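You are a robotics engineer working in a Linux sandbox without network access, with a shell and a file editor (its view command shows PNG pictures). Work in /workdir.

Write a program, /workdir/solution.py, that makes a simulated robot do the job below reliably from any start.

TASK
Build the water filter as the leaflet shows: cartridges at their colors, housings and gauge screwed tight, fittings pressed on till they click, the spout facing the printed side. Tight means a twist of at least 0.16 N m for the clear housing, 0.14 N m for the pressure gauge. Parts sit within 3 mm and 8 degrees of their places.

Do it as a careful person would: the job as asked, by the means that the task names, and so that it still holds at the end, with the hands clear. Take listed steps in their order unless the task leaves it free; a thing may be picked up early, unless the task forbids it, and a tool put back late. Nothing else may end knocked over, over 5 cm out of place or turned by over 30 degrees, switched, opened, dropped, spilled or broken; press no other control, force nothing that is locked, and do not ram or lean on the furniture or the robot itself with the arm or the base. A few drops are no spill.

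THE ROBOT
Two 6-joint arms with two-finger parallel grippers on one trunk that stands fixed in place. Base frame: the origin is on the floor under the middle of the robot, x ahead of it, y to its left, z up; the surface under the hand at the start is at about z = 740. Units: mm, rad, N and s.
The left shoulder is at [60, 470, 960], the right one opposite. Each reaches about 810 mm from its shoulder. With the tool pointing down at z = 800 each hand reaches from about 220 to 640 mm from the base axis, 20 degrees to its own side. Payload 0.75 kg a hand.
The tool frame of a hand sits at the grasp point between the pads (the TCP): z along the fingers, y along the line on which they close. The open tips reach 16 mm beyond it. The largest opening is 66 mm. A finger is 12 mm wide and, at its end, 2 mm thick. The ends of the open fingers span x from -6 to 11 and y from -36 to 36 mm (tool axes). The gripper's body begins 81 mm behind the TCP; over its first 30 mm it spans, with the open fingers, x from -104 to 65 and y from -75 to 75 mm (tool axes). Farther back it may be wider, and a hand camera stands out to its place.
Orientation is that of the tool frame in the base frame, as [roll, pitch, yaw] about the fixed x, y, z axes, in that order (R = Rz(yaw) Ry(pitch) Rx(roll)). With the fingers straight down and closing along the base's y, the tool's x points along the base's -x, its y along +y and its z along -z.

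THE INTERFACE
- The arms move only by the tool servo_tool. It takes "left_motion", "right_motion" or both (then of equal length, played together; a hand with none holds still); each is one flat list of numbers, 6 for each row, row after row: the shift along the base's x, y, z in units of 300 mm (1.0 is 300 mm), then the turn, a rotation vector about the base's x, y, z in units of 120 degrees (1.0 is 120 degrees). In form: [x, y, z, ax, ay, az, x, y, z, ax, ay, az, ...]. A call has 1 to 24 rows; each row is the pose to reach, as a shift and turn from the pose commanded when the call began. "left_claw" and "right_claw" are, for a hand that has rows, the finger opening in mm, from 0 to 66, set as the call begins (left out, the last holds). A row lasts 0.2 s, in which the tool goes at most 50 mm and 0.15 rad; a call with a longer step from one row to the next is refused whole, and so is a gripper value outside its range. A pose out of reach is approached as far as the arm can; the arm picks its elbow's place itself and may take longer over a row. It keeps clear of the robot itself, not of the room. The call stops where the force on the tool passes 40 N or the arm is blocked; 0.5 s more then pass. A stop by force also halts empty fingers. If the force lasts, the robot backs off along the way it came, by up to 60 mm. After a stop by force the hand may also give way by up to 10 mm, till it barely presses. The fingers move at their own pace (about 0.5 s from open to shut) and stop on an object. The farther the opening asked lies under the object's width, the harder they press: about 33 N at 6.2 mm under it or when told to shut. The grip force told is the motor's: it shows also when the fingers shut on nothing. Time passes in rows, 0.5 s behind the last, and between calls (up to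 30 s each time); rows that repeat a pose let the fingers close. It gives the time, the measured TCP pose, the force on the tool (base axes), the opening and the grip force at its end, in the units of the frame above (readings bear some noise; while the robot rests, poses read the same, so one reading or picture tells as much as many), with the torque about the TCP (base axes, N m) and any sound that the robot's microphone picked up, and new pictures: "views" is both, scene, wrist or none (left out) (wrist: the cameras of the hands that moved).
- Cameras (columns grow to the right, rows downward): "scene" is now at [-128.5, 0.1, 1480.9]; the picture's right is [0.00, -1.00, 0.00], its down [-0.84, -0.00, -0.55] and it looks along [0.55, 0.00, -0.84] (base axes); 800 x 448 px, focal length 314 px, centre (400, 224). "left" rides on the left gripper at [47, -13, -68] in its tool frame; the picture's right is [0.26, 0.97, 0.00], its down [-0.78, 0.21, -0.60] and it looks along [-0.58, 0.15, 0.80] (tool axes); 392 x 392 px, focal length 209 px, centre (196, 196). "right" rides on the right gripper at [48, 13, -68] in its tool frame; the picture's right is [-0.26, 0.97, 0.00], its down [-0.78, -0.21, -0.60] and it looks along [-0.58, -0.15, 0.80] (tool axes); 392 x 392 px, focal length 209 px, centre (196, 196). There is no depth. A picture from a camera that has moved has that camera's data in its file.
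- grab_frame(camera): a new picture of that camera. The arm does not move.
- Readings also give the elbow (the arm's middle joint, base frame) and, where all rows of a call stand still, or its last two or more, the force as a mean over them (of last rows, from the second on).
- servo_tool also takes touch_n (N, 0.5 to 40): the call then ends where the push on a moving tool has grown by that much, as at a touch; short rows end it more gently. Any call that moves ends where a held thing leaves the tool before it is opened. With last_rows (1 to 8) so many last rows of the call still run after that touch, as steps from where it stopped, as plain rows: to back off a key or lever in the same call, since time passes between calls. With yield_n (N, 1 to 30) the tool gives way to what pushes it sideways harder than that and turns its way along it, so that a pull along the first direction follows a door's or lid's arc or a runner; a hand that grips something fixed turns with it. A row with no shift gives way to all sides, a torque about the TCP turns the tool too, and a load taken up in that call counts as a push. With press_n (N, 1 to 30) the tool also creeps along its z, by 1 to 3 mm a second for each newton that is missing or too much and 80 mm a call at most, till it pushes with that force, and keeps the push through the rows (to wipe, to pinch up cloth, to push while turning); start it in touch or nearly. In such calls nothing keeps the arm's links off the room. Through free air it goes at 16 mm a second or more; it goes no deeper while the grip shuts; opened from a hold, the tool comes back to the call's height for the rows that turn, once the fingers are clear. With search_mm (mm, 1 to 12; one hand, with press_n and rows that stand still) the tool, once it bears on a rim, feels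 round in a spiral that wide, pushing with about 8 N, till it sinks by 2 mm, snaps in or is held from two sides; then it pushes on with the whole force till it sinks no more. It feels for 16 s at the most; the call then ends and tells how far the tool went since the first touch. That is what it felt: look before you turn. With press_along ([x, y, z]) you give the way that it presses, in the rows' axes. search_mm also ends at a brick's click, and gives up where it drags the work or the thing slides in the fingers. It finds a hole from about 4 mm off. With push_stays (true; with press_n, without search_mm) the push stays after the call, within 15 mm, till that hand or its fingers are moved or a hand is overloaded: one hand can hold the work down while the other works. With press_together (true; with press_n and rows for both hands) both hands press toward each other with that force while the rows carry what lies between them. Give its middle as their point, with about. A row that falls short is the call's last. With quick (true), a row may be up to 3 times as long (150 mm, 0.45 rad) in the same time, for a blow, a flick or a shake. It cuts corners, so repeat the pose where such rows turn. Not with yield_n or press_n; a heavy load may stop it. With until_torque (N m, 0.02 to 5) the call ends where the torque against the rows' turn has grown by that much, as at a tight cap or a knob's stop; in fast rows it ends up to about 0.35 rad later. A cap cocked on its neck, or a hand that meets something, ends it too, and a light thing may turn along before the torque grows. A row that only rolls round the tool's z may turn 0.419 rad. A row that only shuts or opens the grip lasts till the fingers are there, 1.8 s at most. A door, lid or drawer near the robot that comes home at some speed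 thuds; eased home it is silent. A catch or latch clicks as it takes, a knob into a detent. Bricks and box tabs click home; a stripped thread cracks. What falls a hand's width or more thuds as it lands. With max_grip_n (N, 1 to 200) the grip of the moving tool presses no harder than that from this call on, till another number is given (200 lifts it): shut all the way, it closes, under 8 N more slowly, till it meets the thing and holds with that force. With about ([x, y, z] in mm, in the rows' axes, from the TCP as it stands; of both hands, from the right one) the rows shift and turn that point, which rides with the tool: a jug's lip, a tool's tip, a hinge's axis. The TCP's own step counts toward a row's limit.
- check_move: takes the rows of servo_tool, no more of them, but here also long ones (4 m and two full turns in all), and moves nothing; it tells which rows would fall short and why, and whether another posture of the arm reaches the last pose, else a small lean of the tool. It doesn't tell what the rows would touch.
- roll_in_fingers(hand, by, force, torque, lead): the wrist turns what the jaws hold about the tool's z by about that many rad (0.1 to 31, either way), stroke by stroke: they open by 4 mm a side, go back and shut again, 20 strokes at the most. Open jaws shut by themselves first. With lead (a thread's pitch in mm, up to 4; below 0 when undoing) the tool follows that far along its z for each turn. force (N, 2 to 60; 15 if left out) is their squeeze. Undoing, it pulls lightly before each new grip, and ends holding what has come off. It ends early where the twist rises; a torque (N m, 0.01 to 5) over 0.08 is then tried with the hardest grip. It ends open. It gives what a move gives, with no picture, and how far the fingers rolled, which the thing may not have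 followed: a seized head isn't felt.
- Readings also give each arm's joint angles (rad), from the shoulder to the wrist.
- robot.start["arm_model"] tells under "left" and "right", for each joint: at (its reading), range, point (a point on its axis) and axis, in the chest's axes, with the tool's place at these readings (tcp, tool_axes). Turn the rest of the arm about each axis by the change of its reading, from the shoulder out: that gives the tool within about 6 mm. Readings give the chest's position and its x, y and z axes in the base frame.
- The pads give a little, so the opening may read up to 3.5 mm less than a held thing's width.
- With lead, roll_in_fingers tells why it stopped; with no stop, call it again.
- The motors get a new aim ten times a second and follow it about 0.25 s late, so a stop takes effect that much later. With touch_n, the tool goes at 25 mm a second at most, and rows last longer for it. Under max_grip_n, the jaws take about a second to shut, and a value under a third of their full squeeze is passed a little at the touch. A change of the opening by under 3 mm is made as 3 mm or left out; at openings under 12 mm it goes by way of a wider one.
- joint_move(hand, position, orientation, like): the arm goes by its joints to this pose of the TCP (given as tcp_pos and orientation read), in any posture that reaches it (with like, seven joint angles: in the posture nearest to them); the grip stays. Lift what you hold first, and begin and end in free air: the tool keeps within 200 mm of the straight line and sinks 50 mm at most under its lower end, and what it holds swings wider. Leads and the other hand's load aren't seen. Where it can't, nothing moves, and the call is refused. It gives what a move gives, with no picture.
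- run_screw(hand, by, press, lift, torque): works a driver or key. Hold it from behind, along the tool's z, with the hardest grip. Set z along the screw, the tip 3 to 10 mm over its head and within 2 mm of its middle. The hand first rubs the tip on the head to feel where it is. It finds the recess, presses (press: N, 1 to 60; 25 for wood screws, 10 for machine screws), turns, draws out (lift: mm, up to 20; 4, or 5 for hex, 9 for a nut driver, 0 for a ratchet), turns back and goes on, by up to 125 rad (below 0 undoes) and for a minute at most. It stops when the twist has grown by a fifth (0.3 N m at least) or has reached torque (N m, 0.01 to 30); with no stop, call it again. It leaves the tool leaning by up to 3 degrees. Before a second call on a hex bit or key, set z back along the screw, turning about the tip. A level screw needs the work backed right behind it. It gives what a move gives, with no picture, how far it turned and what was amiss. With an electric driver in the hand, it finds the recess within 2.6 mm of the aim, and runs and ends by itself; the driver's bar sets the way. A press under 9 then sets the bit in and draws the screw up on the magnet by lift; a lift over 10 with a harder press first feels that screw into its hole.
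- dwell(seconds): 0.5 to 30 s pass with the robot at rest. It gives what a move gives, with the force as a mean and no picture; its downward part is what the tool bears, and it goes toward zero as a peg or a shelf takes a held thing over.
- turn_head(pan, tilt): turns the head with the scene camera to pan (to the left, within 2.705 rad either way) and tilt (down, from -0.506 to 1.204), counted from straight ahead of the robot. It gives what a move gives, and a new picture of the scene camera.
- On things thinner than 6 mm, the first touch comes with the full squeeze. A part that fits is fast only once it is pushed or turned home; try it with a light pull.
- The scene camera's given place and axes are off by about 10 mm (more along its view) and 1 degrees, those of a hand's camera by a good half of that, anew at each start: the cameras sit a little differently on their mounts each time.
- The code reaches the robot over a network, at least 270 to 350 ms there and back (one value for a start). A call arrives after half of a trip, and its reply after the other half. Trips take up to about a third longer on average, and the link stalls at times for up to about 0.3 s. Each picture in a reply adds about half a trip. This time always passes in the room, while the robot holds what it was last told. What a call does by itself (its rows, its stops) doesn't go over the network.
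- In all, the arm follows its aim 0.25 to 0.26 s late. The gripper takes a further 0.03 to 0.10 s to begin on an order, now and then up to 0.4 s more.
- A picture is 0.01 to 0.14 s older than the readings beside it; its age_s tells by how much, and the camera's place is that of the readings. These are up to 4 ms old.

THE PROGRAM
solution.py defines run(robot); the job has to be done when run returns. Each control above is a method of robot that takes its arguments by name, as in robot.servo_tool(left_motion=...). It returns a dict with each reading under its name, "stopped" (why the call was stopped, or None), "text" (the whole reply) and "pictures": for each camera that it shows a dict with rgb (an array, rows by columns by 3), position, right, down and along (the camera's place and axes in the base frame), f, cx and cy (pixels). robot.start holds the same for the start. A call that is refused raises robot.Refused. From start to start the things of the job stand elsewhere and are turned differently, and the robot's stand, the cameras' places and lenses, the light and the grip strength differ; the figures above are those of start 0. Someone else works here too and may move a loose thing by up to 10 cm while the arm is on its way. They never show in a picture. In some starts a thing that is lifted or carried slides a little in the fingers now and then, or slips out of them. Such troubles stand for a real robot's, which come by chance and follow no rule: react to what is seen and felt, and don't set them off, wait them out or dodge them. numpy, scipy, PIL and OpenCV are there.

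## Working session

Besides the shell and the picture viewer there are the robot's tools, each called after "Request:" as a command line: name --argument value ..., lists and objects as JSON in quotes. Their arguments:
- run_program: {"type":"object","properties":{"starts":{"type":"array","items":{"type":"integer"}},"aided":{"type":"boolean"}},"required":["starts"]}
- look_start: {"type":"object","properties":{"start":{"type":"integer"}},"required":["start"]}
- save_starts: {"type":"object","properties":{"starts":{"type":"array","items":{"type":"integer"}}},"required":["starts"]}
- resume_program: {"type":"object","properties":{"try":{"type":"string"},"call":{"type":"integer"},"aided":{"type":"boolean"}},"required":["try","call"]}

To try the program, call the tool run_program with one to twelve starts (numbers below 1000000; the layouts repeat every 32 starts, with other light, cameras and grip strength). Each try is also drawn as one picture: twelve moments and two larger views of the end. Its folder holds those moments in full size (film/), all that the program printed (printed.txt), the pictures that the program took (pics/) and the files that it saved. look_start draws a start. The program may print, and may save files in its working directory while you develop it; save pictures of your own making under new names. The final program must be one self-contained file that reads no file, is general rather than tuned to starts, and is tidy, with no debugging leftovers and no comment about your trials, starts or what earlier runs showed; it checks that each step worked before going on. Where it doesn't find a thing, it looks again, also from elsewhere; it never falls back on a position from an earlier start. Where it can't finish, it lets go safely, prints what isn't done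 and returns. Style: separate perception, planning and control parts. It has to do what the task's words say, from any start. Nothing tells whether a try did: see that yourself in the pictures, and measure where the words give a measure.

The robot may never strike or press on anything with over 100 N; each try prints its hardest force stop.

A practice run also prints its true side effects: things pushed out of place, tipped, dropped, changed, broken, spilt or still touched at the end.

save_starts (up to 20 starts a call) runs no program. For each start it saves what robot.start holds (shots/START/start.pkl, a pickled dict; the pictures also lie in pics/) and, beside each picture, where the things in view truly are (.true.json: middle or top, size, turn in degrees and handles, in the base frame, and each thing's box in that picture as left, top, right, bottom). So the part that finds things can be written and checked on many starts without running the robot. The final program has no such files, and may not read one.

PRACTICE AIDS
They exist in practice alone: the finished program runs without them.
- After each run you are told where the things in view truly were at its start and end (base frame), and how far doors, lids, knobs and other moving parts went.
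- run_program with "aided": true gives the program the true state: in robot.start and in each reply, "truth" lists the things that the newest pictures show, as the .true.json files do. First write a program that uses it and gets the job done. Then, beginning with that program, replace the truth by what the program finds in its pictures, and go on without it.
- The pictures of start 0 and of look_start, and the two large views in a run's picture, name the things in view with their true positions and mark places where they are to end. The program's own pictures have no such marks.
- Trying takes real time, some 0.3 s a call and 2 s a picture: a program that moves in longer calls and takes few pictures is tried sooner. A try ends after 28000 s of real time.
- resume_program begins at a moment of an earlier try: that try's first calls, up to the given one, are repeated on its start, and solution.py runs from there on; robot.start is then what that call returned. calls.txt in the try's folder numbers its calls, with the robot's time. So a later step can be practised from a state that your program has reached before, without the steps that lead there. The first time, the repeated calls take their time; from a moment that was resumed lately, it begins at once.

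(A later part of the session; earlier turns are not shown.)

Request:
run_program --starts '[91,74,87,84,78,71,33,35,37,38,47,48]' --aided true

```text
start 91: the program ran to its end; ended at 2108 s after 884 calls; force stops 0; side effects: none; picture: runs/046_start91/film.png
truly, at the start (base frame, mm): filter base middle [587.0, 48.0, 775.0], turned 100.0 degrees; rubber seal middle [376.0, 177.0, 744.0], turned 31.0 degrees; white cartridge middle [640.0, 387.0, 785.0], turned 84.0 degrees; blue centering cap middle [383.0, 99.0, 748.0], turned 70.0 degrees; rubber seal middle [385.0, 267.0, 744.0], turned -160.0 degrees; black cartridge middle [729.0, 476.0, 785.0], turned 162.0 degrees; blue centering cap middle [558.0, 291.0, 748.0], turned -111.0 degrees; rubber seal middle [572.0, 523.0, 744.0], turned -92.0 degrees; orange cartridge middle [665.0, 296.0, 785.0], turned -41.0 degrees; blue centering cap middle [455.0, 404.0, 748.0], turned -68.0 degrees; inlet elbow middle [327.0, 11.0, 749.0], turned 23.0 degrees; red port cap middle [451.0, -40.0, 749.0], turned -117.0 degrees; green flow knob middle [393.0, 0.0, 751.0], turned 25.0 degrees; pressure gauge middle [368.0, -257.0, 756.0], turned 30.0 degrees; clear housing middle [541.0, -192.0, 805.0], turned -104.0 degrees; clear housing middle [687.0, -281.0, 768.0], turned 56.0 degrees
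truly, at the end (base frame, mm): filter base middle [488.0, 302.0, 775.0], turned 91.0 degrees; rubber seal middle [376.0, 177.0, 744.0], turned 31.0 degrees; white cartridge middle [640.0, 387.0, 785.0], turned 84.0 degrees; blue centering cap middle [383.0, 99.0, 748.0], turned 70.0 degrees; rubber seal middle [385.0, 267.0, 744.0], turned -160.0 degrees; black cartridge middle [729.0, 476.0, 785.0], turned 162.0 degrees; blue centering cap middle [483.0, 600.0, 748.0], turned -66.0 degrees; rubber seal middle [572.0, 523.0, 744.0], turned -92.0 degrees; orange cartridge middle [665.0, 296.0, 785.0], turned -41.0 degrees; blue centering cap middle [363.0, 601.0, 748.0], turned 37.0 degrees; inlet elbow middle [327.0, 11.0, 749.0], turned 23.0 degrees; red port cap middle [451.0, -40.0, 749.0], turned -117.0 degrees; green flow knob middle [393.0, 0.0, 751.0], turned 25.0 degrees; pressure gauge middle [368.0, -257.0, 756.0], turned 30.0 degrees; clear housing middle [541.0, -192.0, 805.0], turned -104.0 degrees; clear housing middle [687.0, -281.0, 768.0], turned 56.0 degrees
Not done, or not surely: inlet elbow, red port cap, green flow knob, pressure gauge, rubber seal of stage 1, rubber seal of stage 2, rubber seal of stage 3, white cartridge of stage 1, black cartridge of stage 2, orange cartridge of stage 3, blue cap of stage 1, blue cap of stage 2, blue cap of stage 3, clear housing of stage 1, clear housing of stage 2, clear housing of stage 3, spout

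start 74: the program ran to its end; ended at 871 s after 435 calls; force stops 4, the hardest at 54 N; side effects: none; picture: runs/046_start74/film.png
truly, at the start (base frame, mm): filter base middle [443.0, -2.0, 775.0], turned 106.0 degrees; rubber seal middle [296.0, 280.0, 744.0], turned -107.0 degrees; white cartridge middle [646.0, 243.0, 785.0], turned 107.0 degrees; blue centering cap middle [607.0, -30.0, 748.0], turned -11.0 degrees; rubber seal middle [654.0, 364.0, 744.0], turned -139.0 degrees; black cartridge middle [664.0, 430.0, 785.0], turned 59.0 degrees; blue centering cap middle [581.0, 448.0, 748.0], turned -35.0 degrees; rubber seal middle [359.0, 321.0, 744.0], turned 76.0 degrees; orange cartridge middle [451.0, 286.0, 785.0], turned -110.0 degrees; blue centering cap middle [356.0, 484.0, 748.0], turned -131.0 degrees; inlet elbow middle [482.0, -232.0, 749.0], turned -84.0 degrees; red port cap middle [723.0, -426.0, 749.0], turned 151.0 degrees; green flow knob middle [363.0, -365.0, 751.0], turned 16.0 degrees; pressure gauge middle [375.0, -268.0, 756.0], turned -169.0 degrees; clear housing middle [598.0, -143.0, 805.0], turned -81.0 degrees; clear housing middle [574.0, -338.0, 768.0], turned -49.0 degrees
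truly, at the end (base frame, mm): filter base middle [343.0, 48.0, 775.0], turned 83.0 degrees; rubber seal middle [296.0, 280.0, 744.0], turned -107.0 degrees; white cartridge middle [646.0, 243.0, 785.0], turned 107.0 degrees; blue centering cap middle [607.0, -30.0, 748.0], turned -11.0 degrees; rubber seal middle [654.0, 364.0, 744.0], turned -139.0 degrees; black cartridge middle [664.0, 430.0, 785.0], turned 59.0 degrees; blue centering cap middle [581.0, 448.0, 748.0], turned -35.0 degrees; rubber seal middle [359.0, 321.0, 744.0], turned 76.0 degrees; orange cartridge middle [451.0, 286.0, 785.0], turned -110.0 degrees; blue centering cap middle [356.0, 484.0, 748.0], turned -131.0 degrees; inlet elbow middle [482.0, -232.0, 749.0], turned -84.0 degrees; red port cap middle [723.0, -426.0, 749.0], turned 151.0 degrees; green flow knob middle [363.0, -365.0, 751.0], turned 16.0 degrees; pressure gauge middle [375.0, -268.0, 756.0], turned -169.0 degrees; clear housing middle [598.0, -143.0, 805.0], turned -81.0 degrees; clear housing middle [574.0, -338.0, 768.0], turned -49.0 degrees
Not done, or not surely: inlet elbow, red port cap, green flow knob, pressure gauge, rubber seal of stage 1, rubber seal of stage 2, rubber seal of stage 3, white cartridge of stage 1, black cartridge of stage 2, orange cartridge of stage 3, blue cap of stage 1, blue cap of stage 2, blue cap of stage 3, clear housing of stage 1, clear housing of stage 2, clear housing of stage 3

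start 87: the program ran to its end; ended at 1261 s after 649 calls; force stops 5, the hardest at 49 N; side effects: none; picture: runs/046_start87/film.png
truly, at the start (base frame, mm): filter base middle [596.0, -73.0, 775.0], turned 110.0 degrees; rubber seal middle [394.0, -130.0, 744.0], turned -85.0 degrees; white cartridge middle [588.0, 250.0, 785.0], turned -102.0 degrees; blue centering cap middle [508.0, 198.0, 748.0], turned 117.0 degrees; rubber seal middle [731.0, 343.0, 744.0], turned 131.0 degrees; black cartridge middle [594.0, 374.0, 785.0], turned 87.0 degrees; blue centering cap middle [425.0, 122.0, 748.0], turned 115.0 degrees; rubber seal middle [380.0, 199.0, 744.0], turned 135.0 degrees; orange cartridge middle [682.0, 225.0, 785.0], turned 122.0 degrees; blue centering cap middle [486.0, 389.0, 748.0], turned 176.0 degrees; inlet elbow middle [653.0, -462.0, 749.0], turned -110.0 degrees; red port cap middle [374.0, -273.0, 749.0], turned 165.0 degrees; green flow knob middle [406.0, -14.0, 751.0], turned -162.0 degrees; pressure gauge middle [437.0, -239.0, 756.0], turned 94.0 degrees; clear housing middle [644.0, -285.0, 768.0], turned 163.0 degrees; clear housing middle [581.0, -379.0, 768.0], turned 10.0 degrees
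truly, at the end (base frame, mm): filter base middle [393.0, -17.0, 775.0], turned 88.0 degrees; rubber seal middle [350.0, -602.0, 744.0], turned -145.0 degrees; white cartridge middle [588.0, 250.0, 785.0], turned -102.0 degrees; blue centering cap middle [508.0, 198.0, 748.0], turned 117.0 degrees; rubber seal middle [731.0, 343.0, 744.0], turned 131.0 degrees; black cartridge middle [594.0, 374.0, 785.0], turned 87.0 degrees; blue centering cap middle [354.0, 330.0, 748.0], turned 130.0 degrees; rubber seal middle [380.0, 199.0, 744.0], turned 135.0 degrees; orange cartridge middle [682.0, 225.0, 785.0], turned 122.0 degrees; blue centering cap middle [486.0, 389.0, 748.0], turned 176.0 degrees; inlet elbow middle [653.0, -462.0, 749.0], turned -110.0 degrees; red port cap middle [374.0, -273.0, 749.0], turned 165.0 degrees; green flow knob middle [370.0, 541.0, 751.0], turned -12.0 degrees; pressure gauge middle [437.0, -239.0, 756.0], turned 94.0 degrees; clear housing middle [644.0, -285.0, 768.0], turned 163.0 degrees; clear housing middle [581.0, -379.0, 768.0], turned 10.0 degrees
Mishap: the spout does not click
Not done, or not surely: inlet elbow, red port cap, green flow knob, pressure gauge, rubber seal of stage 1, rubber seal of stage 2, rubber seal of stage 3, white cartridge of stage 1, black cartridge of stage 2, orange cartridge of stage 3, blue cap of stage 1, blue cap of stage 2, blue cap of stage 3, clear housing of stage 1, clear housing of stage 2, clear housing of stage 3

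start 84: the program ran to its end; ended at 933 s after 478 calls; force stops 5, the hardest at 47 N; side effects: none; picture: runs/046_start84/film.png
truly, at the start (base frame, mm): filter base middle [455.0, 50.0, 775.0], turned -90.0 degrees; rubber seal middle [291.0, 411.0, 744.0], turned -119.0 degrees; white cartridge middle [407.0, 356.0, 785.0], turned -68.0 degrees; blue centering cap middle [551.0, 248.0, 748.0], turned 78.0 degrees; rubber seal middle [569.0, 114.0, 744.0], turned 118.0 degrees; black cartridge middle [641.0, 279.0, 785.0], turned 76.0 degrees; blue centering cap middle [420.0, 498.0, 748.0], turned -168.0 degrees; rubber seal middle [336.0, 121.0, 744.0], turned -102.0 degrees; orange cartridge middle [433.0, 259.0, 785.0], turned -7.0 degrees; blue centering cap middle [284.0, 194.0, 748.0], turned -119.0 degrees; inlet elbow middle [330.0, 43.0, 749.0], turned -47.0 degrees; red port cap middle [248.0, -314.0, 749.0], turned 57.0 degrees; green flow knob middle [330.0, -91.0, 751.0], turned 150.0 degrees; pressure gauge middle [302.0, -252.0, 756.0], turned -123.0 degrees; clear housing middle [667.0, -263.0, 768.0], turned 171.0 degrees; clear housing middle [488.0, -167.0, 805.0], turned -125.0 degrees
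truly, at the end (base frame, mm): filter base middle [437.0, 222.0, 775.0], turned -79.0 degrees; rubber seal middle [291.0, 411.0, 744.0], turned -119.0 degrees; white cartridge middle [476.0, 601.0, 785.0], turned -38.0 degrees; blue centering cap middle [551.0, 248.0, 748.0], turned 78.0 degrees; rubber seal middle [569.0, 114.0, 744.0], turned 118.0 degrees; black cartridge middle [641.0, 279.0, 785.0], turned 76.0 degrees; blue centering cap middle [420.0, 498.0, 748.0], turned -168.0 degrees; rubber seal middle [336.0, 121.0, 744.0], turned -102.0 degrees; orange cartridge middle [310.0, 601.0, 785.0], turned 53.0 degrees; blue centering cap middle [284.0, 194.0, 748.0], turned -119.0 degrees; inlet elbow middle [330.0, 43.0, 749.0], turned -47.0 degrees; red port cap middle [248.0, -314.0, 749.0], turned 57.0 degrees; green flow knob middle [330.0, -91.0, 751.0], turned 150.0 degrees; pressure gauge middle [302.0, -252.0, 756.0], turned -123.0 degrees; clear housing middle [667.0, -263.0, 768.0], turned 171.0 degrees; clear housing middle [488.0, -167.0, 805.0], turned -125.0 degrees
Mishap: the spout does not click
Not done, or not surely: inlet elbow, red port cap, green flow knob, pressure gauge, rubber seal of stage 1, rubber seal of stage 2, rubber seal of stage 3, white cartridge of stage 1, black cartridge of stage 2, orange cartridge of stage 3, blue cap of stage 1, blue cap of stage 2, blue cap of stage 3, clear housing of stage 1, clear housing of stage 2, clear housing of stage 3

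start 78: the program ran to its end; ended at 752 s after 357 calls; force stops 4, the hardest at 52 N; side effects: none; picture: runs/046_start78/film.png
truly, at the start (base frame, mm): filter base middle [318.0, -28.0, 775.0], turned -83.0 degrees; rubber seal middle [443.0, 195.0, 744.0], turned -82.0 degrees; white cartridge middle [368.0, 220.0, 785.0], turned 138.0 degrees; blue centering cap middle [262.0, 246.0, 748.0], turned 66.0 degrees; rubber seal middle [300.0, 332.0, 744.0], turned -113.0 degrees; black cartridge middle [489.0, 301.0, 785.0], turned -2.0 degrees; blue centering cap middle [624.0, 293.0, 748.0], turned 125.0 degrees; rubber seal middle [609.0, 380.0, 744.0], turned 165.0 degrees; orange cartridge middle [496.0, 144.0, 785.0], turned -179.0 degrees; blue centering cap middle [499.0, 410.0, 748.0], turned -9.0 degrees; inlet elbow middle [473.0, -370.0, 749.0], turned 90.0 degrees; red port cap middle [343.0, -220.0, 749.0], turned -88.0 degrees; green flow knob middle [267.0, -296.0, 751.0], turned -30.0 degrees; pressure gauge middle [388.0, -283.0, 756.0], turned -39.0 degrees; clear housing middle [498.0, -151.0, 768.0], turned 101.0 degrees; clear housing middle [489.0, -295.0, 805.0], turned -87.0 degrees
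truly, at the end (base frame, mm): filter base middle [338.0, -9.0, 775.0], turned -80.0 degrees; rubber seal middle [443.0, 195.0, 744.0], turned -82.0 degrees; white cartridge middle [368.0, 220.0, 785.0], turned 138.0 degrees; blue centering cap middle [262.0, 246.0, 748.0], turned 66.0 degrees; rubber seal middle [300.0, 332.0, 744.0], turned -113.0 degrees; black cartridge middle [489.0, 301.0, 785.0], turned -2.0 degrees; blue centering cap middle [624.0, 293.0, 748.0], turned 125.0 degrees; rubber seal middle [609.0, 380.0, 744.0], turned 165.0 degrees; orange cartridge middle [496.0, 144.0, 785.0], turned -179.0 degrees; blue centering cap middle [499.0, 410.0, 748.0], turned -9.0 degrees; inlet elbow middle [473.0, -370.0, 749.0], turned 90.0 degrees; red port cap middle [343.0, -220.0, 749.0], turned -88.0 degrees; green flow knob middle [267.0, -296.0, 751.0], turned -30.0 degrees; pressure gauge middle [388.0, -283.0, 756.0], turned -39.0 degrees; clear housing middle [498.0, -151.0, 768.0], turned 101.0 degrees; clear housing middle [489.0, -295.0, 805.0], turned -87.0 degrees
Mishap: the spout is not where it was
Not done, or not surely: inlet elbow, red port cap, green flow knob, pressure gauge, rubber seal of stage 1, rubber seal of stage 2, rubber seal of stage 3, white cartridge of stage 1, black cartridge of stage 2, orange cartridge of stage 3, blue cap of stage 1, blue cap of stage 2, blue cap of stage 3, clear housing of stage 1, clear housing of stage 2, clear housing of stage 3

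start 71: the program ran to its end; ended at 866 s after 427 calls; force stops 3, the hardest at 56 N; side effects: none; picture: runs/046_start71/film.png
truly, at the start (base frame, mm): filter base middle [405.0, 0.0, 775.0], turned -90.0 degrees; white cartridge middle [536.0, 408.0, 785.0], turned -148.0 degrees; blue centering cap middle [279.0, 168.0, 748.0], turned -92.0 degrees; rubber seal middle [531.0, 56.0, 744.0], turned -39.0 degrees; black cartridge middle [395.0, 480.0, 785.0], turned 50.0 degrees; blue centering cap middle [249.0, 53.0, 748.0], turned -30.0 degrees; rubber seal middle [426.0, 308.0, 744.0], turned 46.0 degrees; orange cartridge middle [444.0, 224.0, 785.0], turned -64.0 degrees; blue centering cap middle [362.0, 215.0, 748.0], turned 117.0 degrees; inlet elbow middle [261.0, -419.0, 749.0], turned 130.0 degrees; red port cap middle [271.0, -88.0, 749.0], turned -156.0 degrees; green flow knob middle [237.0, -156.0, 751.0], turned -91.0 degrees; pressure gauge middle [379.0, -280.0, 756.0], turned 125.0 degrees; clear housing middle [477.0, -238.0, 768.0], turned 79.0 degrees; clear housing middle [603.0, -324.0, 768.0], turned -46.0 degrees; clear housing middle [592.0, -493.0, 768.0], turned 38.0 degrees
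truly, at the end (base frame, mm): filter base middle [385.0, 125.0, 775.0], turned -99.0 degrees; rubber seal middle [210.0, -20.0, 744.0], turned -129.0 degrees; white cartridge middle [536.0, 408.0, 785.0], turned -148.0 degrees; blue centering cap middle [279.0, 168.0, 748.0], turned -92.0 degrees; rubber seal middle [531.0, 56.0, 744.0], turned -39.0 degrees; black cartridge middle [395.0, 480.0, 785.0], turned 50.0 degrees; blue centering cap middle [249.0, 53.0, 748.0], turned -30.0 degrees; rubber seal middle [426.0, 308.0, 744.0], turned 46.0 degrees; orange cartridge middle [306.0, 392.0, 785.0], turned -48.0 degrees; blue centering cap middle [486.0, 557.0, 748.0], turned 177.0 degrees; inlet elbow middle [261.0, -419.0, 749.0], turned 130.0 degrees; red port cap middle [271.0, -88.0, 749.0], turned -156.0 degrees; green flow knob middle [237.0, -156.0, 751.0], turned -91.0 degrees; pressure gauge middle [379.0, -280.0, 756.0], turned 125.0 degrees; clear housing middle [477.0, -238.0, 768.0], turned 79.0 degrees; clear housing middle [603.0, -324.0, 768.0], turned -46.0 degrees
Not done, or not surely: inlet elbow, red port cap, green flow knob, pressure gauge, rubber seal of stage 1, rubber seal of stage 2, rubber seal of stage 3, white cartridge of stage 1, black cartridge of stage 2, orange cartridge of stage 3, blue cap of stage 1, blue cap of stage 2, blue cap of stage 3, clear housing of stage 1, clear housing of stage 2, clear housing of stage 3

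start 33: the program ran to its end; ended at 924 s after 461 calls; force stops 5, the hardest at 49 N; side effects: none; picture: runs/046_start33/film.png
truly, at the start (base frame, mm): filter base middle [479.0, -22.0, 775.0], turned 90.0 degrees; rubber seal middle [359.0, 66.0, 744.0], turned -109.0 degrees; white cartridge middle [670.0, 236.0, 785.0], turned -91.0 degrees; blue centering cap middle [622.0, 14.0, 748.0], turned 171.0 degrees; rubber seal middle [412.0, 159.0, 744.0], turned -4.0 degrees; black cartridge middle [638.0, 518.0, 785.0], turned -148.0 degrees; blue centering cap middle [506.0, 291.0, 748.0], turned 7.0 degrees; rubber seal middle [359.0, 215.0, 744.0], turned 110.0 degrees; orange cartridge middle [526.0, 219.0, 785.0], turned 51.0 degrees; blue centering cap middle [630.0, 370.0, 748.0], turned 87.0 degrees; inlet elbow middle [341.0, -77.0, 749.0], turned 48.0 degrees; red port cap middle [455.0, -232.0, 749.0], turned -111.0 degrees; green flow knob middle [346.0, 2.0, 751.0], turned 5.0 degrees; pressure gauge middle [579.0, -228.0, 756.0], turned 129.0 degrees; clear housing middle [633.0, -125.0, 768.0], turned 176.0 degrees; clear housing middle [728.0, -257.0, 768.0], turned -133.0 degrees
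truly, at the end (base frame, mm): filter base middle [379.0, -24.0, 775.0], turned 88.0 degrees; rubber seal middle [485.0, -539.0, 744.0], turned -124.0 degrees; white cartridge middle [670.0, 236.0, 785.0], turned -91.0 degrees; blue centering cap middle [622.0, 14.0, 748.0], turned 171.0 degrees; rubber seal middle [412.0, 159.0, 744.0], turned -4.0 degrees; black cartridge middle [638.0, 518.0, 785.0], turned -148.0 degrees; blue centering cap middle [506.0, 291.0, 748.0], turned 7.0 degrees; rubber seal middle [359.0, 215.0, 744.0], turned 110.0 degrees; orange cartridge middle [526.0, 219.0, 785.0], turned 51.0 degrees; blue centering cap middle [630.0, 370.0, 748.0], turned 87.0 degrees; inlet elbow middle [357.0, -550.0, 755.0], turned -41.0 degrees; red port cap middle [455.0, -232.0, 749.0], turned -111.0 degrees; green flow knob middle [513.0, 435.0, 751.0], turned 5.0 degrees; pressure gauge middle [579.0, -228.0, 756.0], turned 129.0 degrees; clear housing middle [633.0, -125.0, 768.0], turned 176.0 degrees; clear housing middle [728.0, -257.0, 768.0], turned -133.0 degrees
Mishap: the spout does not click
Not done, or not surely: inlet elbow, red port cap, green flow knob, pressure gauge, rubber seal of stage 1, rubber seal of stage 2, rubber seal of stage 3, white cartridge of stage 1, black cartridge of stage 2, orange cartridge of stage 3, blue cap of stage 1, blue cap of stage 2, blue cap of stage 3, clear housing of stage 1, clear housing of stage 2, clear housing of stage 3

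start 35: the program ran to its end; ended at 557 s after 216 calls; force stops 0; side effects: none; picture: runs/046_start35/film.png
truly, at the start (base frame, mm): filter base middle [429.0, -41.0, 775.0], turned 175.0 degrees; rubber seal middle [589.0, 182.0, 744.0], turned -179.0 degrees; white cartridge middle [389.0, 231.0, 785.0], turned -54.0 degrees; blue centering cap middle [269.0, 103.0, 748.0], turned 14.0 degrees; rubber seal middle [426.0, 349.0, 744.0], turned -48.0 degrees; black cartridge middle [266.0, 304.0, 785.0], turned 88.0 degrees; blue centering cap middle [523.0, 255.0, 748.0], turned -27.0 degrees; rubber seal middle [272.0, 230.0, 744.0], turned 73.0 degrees; orange cartridge middle [497.0, 165.0, 785.0], turned -12.0 degrees; blue centering cap middle [518.0, 345.0, 748.0], turned -41.0 degrees; inlet elbow middle [361.0, -155.0, 749.0], turned -10.0 degrees; red port cap middle [245.0, -256.0, 749.0], turned 28.0 degrees; green flow knob middle [288.0, -187.0, 751.0], turned -142.0 degrees; pressure gauge middle [502.0, -337.0, 756.0], turned -65.0 degrees; clear housing middle [554.0, -209.0, 768.0], turned 50.0 degrees; clear housing middle [651.0, -329.0, 768.0], turned -170.0 degrees
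truly, at the end (base frame, mm): filter base middle [325.0, 54.0, 775.0], turned 101.0 degrees; white cartridge middle [389.0, 231.0, 785.0], turned -54.0 degrees; blue centering cap middle [461.0, 586.0, 748.0], turned 29.0 degrees; rubber seal middle [426.0, 349.0, 744.0], turned -48.0 degrees; black cartridge middle [266.0, 304.0, 785.0], turned 88.0 degrees; blue centering cap middle [523.0, 255.0, 748.0], turned -27.0 degrees; rubber seal middle [272.0, 230.0, 744.0], turned 73.0 degrees; orange cartridge middle [497.0, 165.0, 785.0], turned -12.0 degrees; blue centering cap middle [518.0, 345.0, 748.0], turned -41.0 degrees; inlet elbow middle [291.0, -593.0, 755.0], turned -61.0 degrees; red port cap middle [245.0, -256.0, 749.0], turned 28.0 degrees; green flow knob middle [288.0, -187.0, 751.0], turned -142.0 degrees; pressure gauge middle [502.0, -337.0, 756.0], turned -65.0 degrees; clear housing middle [554.0, -209.0, 768.0], turned 50.0 degrees; clear housing middle [651.0, -329.0, 768.0], turned -170.0 degrees; clear housing middle [591.0, -437.0, 768.0], turned 156.0 degrees
Mishap: no hand reaches the spout
Mishap: no hand reaches the spout
Mishap: no hand reaches the spout
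Mishap: no hand reaches the spout
Mishap: no hand reaches the spout
Mishap: no hand reaches the spout
Mishap: no hand reaches the spout
Mishap: no hand reaches the spout
Mishap: no hand reaches the spout
Mishap: no hand reaches the spout
Not done, or not surely: inlet elbow, red port cap, green flow knob, pressure gauge, rubber seal of stage 1, rubber seal of stage 2, rubber seal of stage 3, white cartridge of stage 1, black cartridge of stage 2, orange cartridge of stage 3, blue cap of stage 1, blue cap of stage 2, blue cap of stage 3, clear housing of stage 1, clear housing of stage 2, clear housing of stage 3, spout

start 37: the program ran to its end; ended at 489 s after 193 calls; force stops 0; side effects: none; picture: runs/046_start37/film.png
truly, at the start (base frame, mm): filter base middle [498.0, 158.0, 775.0], turned 88.0 degrees; rubber seal middle [306.0, 224.0, 744.0], turned -114.0 degrees; white cartridge middle [578.0, 425.0, 785.0], turned 167.0 degrees; blue centering cap middle [426.0, 389.0, 748.0], turned -157.0 degrees; rubber seal middle [341.0, 329.0, 744.0], turned 37.0 degrees; black cartridge middle [668.0, 489.0, 785.0], turned 129.0 degrees; blue centering cap middle [373.0, 159.0, 748.0], turned 98.0 degrees; rubber seal middle [336.0, 428.0, 744.0], turned 52.0 degrees; orange cartridge middle [661.0, 291.0, 785.0], turned 37.0 degrees; blue centering cap middle [382.0, 543.0, 748.0], turned 109.0 degrees; inlet elbow middle [292.0, 95.0, 749.0], turned 75.0 degrees; red port cap middle [371.0, 74.0, 749.0], turned 23.0 degrees; green flow knob middle [379.0, -3.0, 751.0], turned 65.0 degrees; pressure gauge middle [403.0, -75.0, 756.0], turned -178.0 degrees; clear housing middle [587.0, -69.0, 768.0], turned -158.0 degrees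; clear housing middle [644.0, -173.0, 768.0], turned 175.0 degrees
truly, at the end (base frame, mm): filter base middle [496.0, 247.0, 775.0], turned 66.0 degrees; rubber seal middle [306.0, 224.0, 744.0], turned -114.0 degrees; white cartridge middle [578.0, 425.0, 785.0], turned 167.0 degrees; blue centering cap middle [426.0, 389.0, 748.0], turned -157.0 degrees; rubber seal middle [341.0, 329.0, 744.0], turned 37.0 degrees; black cartridge middle [668.0, 489.0, 785.0], turned 129.0 degrees; blue centering cap middle [549.0, 601.0, 748.0], turned -127.0 degrees; rubber seal middle [336.0, 428.0, 744.0], turned 52.0 degrees; orange cartridge middle [661.0, 291.0, 785.0], turned 37.0 degrees; blue centering cap middle [382.0, 543.0, 748.0], turned 109.0 degrees; inlet elbow middle [292.0, 95.0, 749.0], turned 75.0 degrees; red port cap middle [371.0, 74.0, 749.0], turned 23.0 degrees; green flow knob middle [379.0, -3.0, 751.0], turned 65.0 degrees; pressure gauge middle [403.0, -75.0, 756.0], turned -178.0 degrees; clear housing middle [587.0, -69.0, 768.0], turned -158.0 degrees; clear housing middle [644.0, -173.0, 768.0], turned 175.0 degrees
Mishap: no hand reaches the spout
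Mishap: no hand reaches the spout
Mishap: no hand reaches the spout
Mishap: no hand reaches the spout
Mishap: no hand reaches the spout
Mishap: no hand reaches the spout
Mishap: no hand reaches the spout
Mishap: no hand reaches the spout
Mishap: no hand reaches the spout
Mishap: no hand reaches the spout
Not done, or not surely: inlet elbow, red port cap, green flow knob, pressure gauge, rubber seal of stage 1, rubber seal of stage 2, rubber seal of stage 3, white cartridge of stage 1, black cartridge of stage 2, orange cartridge of stage 3, blue cap of stage 1, blue cap of stage 2, blue cap of stage 3, clear housing of stage 1, clear housing of stage 2, clear housing of stage 3, spout

start 38: the program ran to its end; ended at 496 s after 208 calls; force stops 0; side effects: none; picture: runs/046_start38/film.png
truly, at the start (base frame, mm): filter base middle [370.0, -18.0, 775.0], turned 120.0 degrees; rubber seal middle [370.0, 363.0, 744.0], turned -166.0 degrees; white cartridge middle [366.0, 208.0, 785.0], turned -15.0 degrees; blue centering cap middle [281.0, 256.0, 748.0], turned 158.0 degrees; rubber seal middle [347.0, 288.0, 744.0], turned -158.0 degrees; black cartridge middle [507.0, 336.0, 785.0], turned 95.0 degrees; blue centering cap middle [461.0, 193.0, 748.0], turned 64.0 degrees; rubber seal middle [470.0, 469.0, 744.0], turned 118.0 degrees; orange cartridge middle [585.0, 136.0, 785.0], turned 163.0 degrees; blue centering cap middle [629.0, 341.0, 748.0], turned -168.0 degrees; inlet elbow middle [262.0, -286.0, 749.0], turned 101.0 degrees; red port cap middle [360.0, -450.0, 749.0], turned 6.0 degrees; green flow knob middle [485.0, -419.0, 751.0], turned 44.0 degrees; pressure gauge middle [326.0, -313.0, 756.0], turned -70.0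 degrees; clear housing middle [547.0, -230.0, 768.0], turned 0.0 degrees; clear housing middle [498.0, -310.0, 768.0], turned 167.0 degrees
truly, at the end (base frame, mm): filter base middle [332.0, 20.0, 775.0], turned 76.0 degrees; rubber seal middle [370.0, 363.0, 744.0], turned -166.0 degrees; white cartridge middle [366.0, 208.0, 785.0], turned -15.0 degrees; blue centering cap middle [281.0, 256.0, 748.0], turned 158.0 degrees; rubber seal middle [347.0, 288.0, 744.0], turned -158.0 degrees; black cartridge middle [507.0, 336.0, 785.0], turned 95.0 degrees; blue centering cap middle [461.0, 193.0, 748.0], turned 64.0 degrees; rubber seal middle [470.0, 469.0, 744.0], turned 118.0 degrees; orange cartridge middle [585.0, 136.0, 785.0], turned 163.0 degrees; blue centering cap middle [629.0, 341.0, 748.0], turned -168.0 degrees; inlet elbow middle [262.0, -286.0, 749.0], turned 101.0 degrees; red port cap middle [360.0, -450.0, 749.0], turned 6.0 degrees; green flow knob middle [485.0, -419.0, 751.0], turned 44.0 degrees; pressure gauge middle [326.0, -313.0, 756.0], turned -70.0 degrees; clear housing middle [547.0, -230.0, 768.0], turned 0.0 degrees; clear housing middle [498.0, -310.0, 768.0], turned 167.0 degrees
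Mishap: no hand reaches the spout
Mishap: no hand reaches the spout
Mishap: no hand reaches the spout
Mishap: no hand reaches the spout
Mishap: no hand reaches the spout
Mishap: no hand reaches the spout
Mishap: no hand reaches the spout
Mishap: no hand reaches the spout
Mishap: no hand reaches the spout
Mishap: no hand reaches the spout
Not done, or not surely: inlet elbow, red port cap, green flow knob, pressure gauge, rubber seal of stage 1, rubber seal of stage 2, rubber seal of stage 3, white cartridge of stage 1, black cartridge of stage 2, orange cartridge of stage 3, blue cap of stage 1, blue cap of stage 2, blue cap of stage 3, clear housing of stage 1, clear housing of stage 2, clear housing of stage 3, spout

start 47: the program ran to its end; ended at 640 s after 318 calls; force stops 4, the hardest at 50 N; side effects: none; picture: runs/046_start47/film.png
truly, at the start (base frame, mm): filter base middle [389.0, 25.0, 775.0], turned -85.0 degrees; rubber seal middle [254.0, 138.0, 744.0], turned 90.0 degrees; white cartridge middle [489.0, 358.0, 785.0], turned 5.0 degrees; blue centering cap middle [249.0, -38.0, 748.0], turned -164.0 degrees; rubber seal middle [338.0, 282.0, 744.0], turned -156.0 degrees; black cartridge middle [516.0, 516.0, 785.0], turned 87.0 degrees; blue centering cap middle [428.0, 237.0, 748.0], turned 22.0 degrees; rubber seal middle [283.0, 376.0, 744.0], turned -114.0 degrees; orange cartridge middle [519.0, 253.0, 785.0], turned -68.0 degrees; blue centering cap middle [235.0, 82.0, 748.0], turned 88.0 degrees; inlet elbow middle [239.0, -187.0, 749.0], turned 96.0 degrees; red port cap middle [528.0, -24.0, 749.0], turned 28.0 degrees; green flow knob middle [532.0, -200.0, 751.0], turned -150.0 degrees; pressure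 gauge middle [354.0, -305.0, 756.0], turned 163.0 degrees; clear housing middle [423.0, -221.0, 768.0], turned 173.0 degrees; clear housing middle [535.0, -363.0, 768.0], turned -43.0 degrees
truly, at the end (base frame, mm): filter base middle [369.0, 23.0, 775.0], turned -83.0 degrees; rubber seal middle [254.0, 138.0, 744.0], turned 90.0 degrees; white cartridge middle [489.0, 358.0, 785.0], turned 5.0 degrees; blue centering cap middle [249.0, -38.0, 748.0], turned -164.0 degrees; rubber seal middle [338.0, 282.0, 744.0], turned -156.0 degrees; black cartridge middle [516.0, 516.0, 785.0], turned 87.0 degrees; blue centering cap middle [428.0, 237.0, 748.0], turned 22.0 degrees; rubber seal middle [283.0, 376.0, 744.0], turned -114.0 degrees; orange cartridge middle [519.0, 253.0, 785.0], turned -68.0 degrees; blue centering cap middle [235.0, 82.0, 748.0], turned 88.0 degrees; inlet elbow middle [239.0, -187.0, 749.0], turned 96.0 degrees; red port cap middle [528.0, -24.0, 749.0], turned 28.0 degrees; green flow knob middle [532.0, -200.0, 751.0], turned -150.0 degrees; pressure gauge middle [354.0, -305.0, 756.0], turned 163.0 degrees; clear housing middle [423.0, -221.0, 768.0], turned 173.0 degrees; clear housing middle [535.0, -363.0, 768.0], turned -43.0 degrees
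Not done, or not surely: inlet elbow, red port cap, green flow knob, pressure gauge, rubber seal of stage 1, rubber seal of stage 2, rubber seal of stage 3, white cartridge of stage 1, black cartridge of stage 2, orange cartridge of stage 3, blue cap of stage 1, blue cap of stage 2, blue cap of stage 3, clear housing of stage 1, clear housing of stage 2, clear housing of stage 3

start 48: the program ran to its end; ended at 709 s after 350 calls; force stops 3, the hardest at 48 N; side effects: none; picture: runs/046_start48/film.png
truly, at the start (base frame, mm): filter base middle [459.0, 88.0, 775.0], turned -59.0 degrees; rubber seal middle [268.0, 98.0, 744.0], turned 179.0 degrees; white cartridge middle [370.0, 440.0, 785.0], turned -162.0 degrees; blue centering cap middle [287.0, 511.0, 748.0], turned 72.0 degrees; rubber seal middle [375.0, 293.0, 744.0], turned -5.0 degrees; black cartridge middle [497.0, 390.0, 785.0], turned 89.0 degrees; blue centering cap middle [362.0, 538.0, 748.0], turned -109.0 degrees; rubber seal middle [508.0, 461.0, 744.0], turned -54.0 degrees; orange cartridge middle [471.0, 305.0, 785.0], turned -40.0 degrees; blue centering cap middle [286.0, 440.0, 748.0], turned 83.0 degrees; inlet elbow middle [369.0, -379.0, 749.0], turned 102.0 degrees; red port cap middle [392.0, -117.0, 749.0], turned -99.0 degrees; green flow knob middle [267.0, 40.0, 751.0], turned -132.0 degrees; pressure gauge middle [304.0, -170.0, 756.0], turned 56.0 degrees; clear housing middle [624.0, -130.0, 768.0], turned 6.0 degrees; clear housing middle [667.0, -224.0, 768.0], turned -179.0 degrees
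truly, at the end (base frame, mm): filter base middle [383.0, 230.0, 778.0], turned -69.0 degrees; rubber seal middle [268.0, 98.0, 744.0], turned 179.0 degrees; white cartridge middle [370.0, 440.0, 785.0], turned -162.0 degrees; blue centering cap middle [287.0, 511.0, 748.0], turned 72.0 degrees; black cartridge middle [497.0, 390.0, 785.0], turned 89.0 degrees; blue centering cap middle [362.0, 538.0, 748.0], turned -109.0 degrees; rubber seal middle [508.0, 461.0, 744.0], turned -54.0 degrees; orange cartridge middle [471.0, 305.0, 785.0], turned -40.0 degrees; blue centering cap middle [286.0, 440.0, 748.0], turned 83.0 degrees; inlet elbow middle [369.0, -379.0, 749.0], turned 102.0 degrees; red port cap middle [392.0, -117.0, 749.0], turned -99.0 degrees; green flow knob middle [267.0, 40.0, 751.0], turned -132.0 degrees; pressure gauge middle [304.0, -170.0, 756.0], turned 56.0 degrees; clear housing middle [624.0, -130.0, 768.0], turned 6.0 degrees; clear housing middle [667.0, -224.0, 768.0], turned -179.0 degrees; clear housing middle [493.0, -358.0, 768.0], turned 110.0 degrees
Mishap: the rubber seal is not where it was
Not done, or not surely: inlet elbow, red port cap, green flow knob, pressure gauge, rubber seal of stage 1, rubber seal of stage 2, rubber seal of stage 3, white cartridge of stage 1, black cartridge of stage 2, orange cartridge of stage 3, blue cap of stage 1, blue cap of stage 2, blue cap of stage 3, clear housing of stage 1, clear housing of stage 2, clear housing of stage 3
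```

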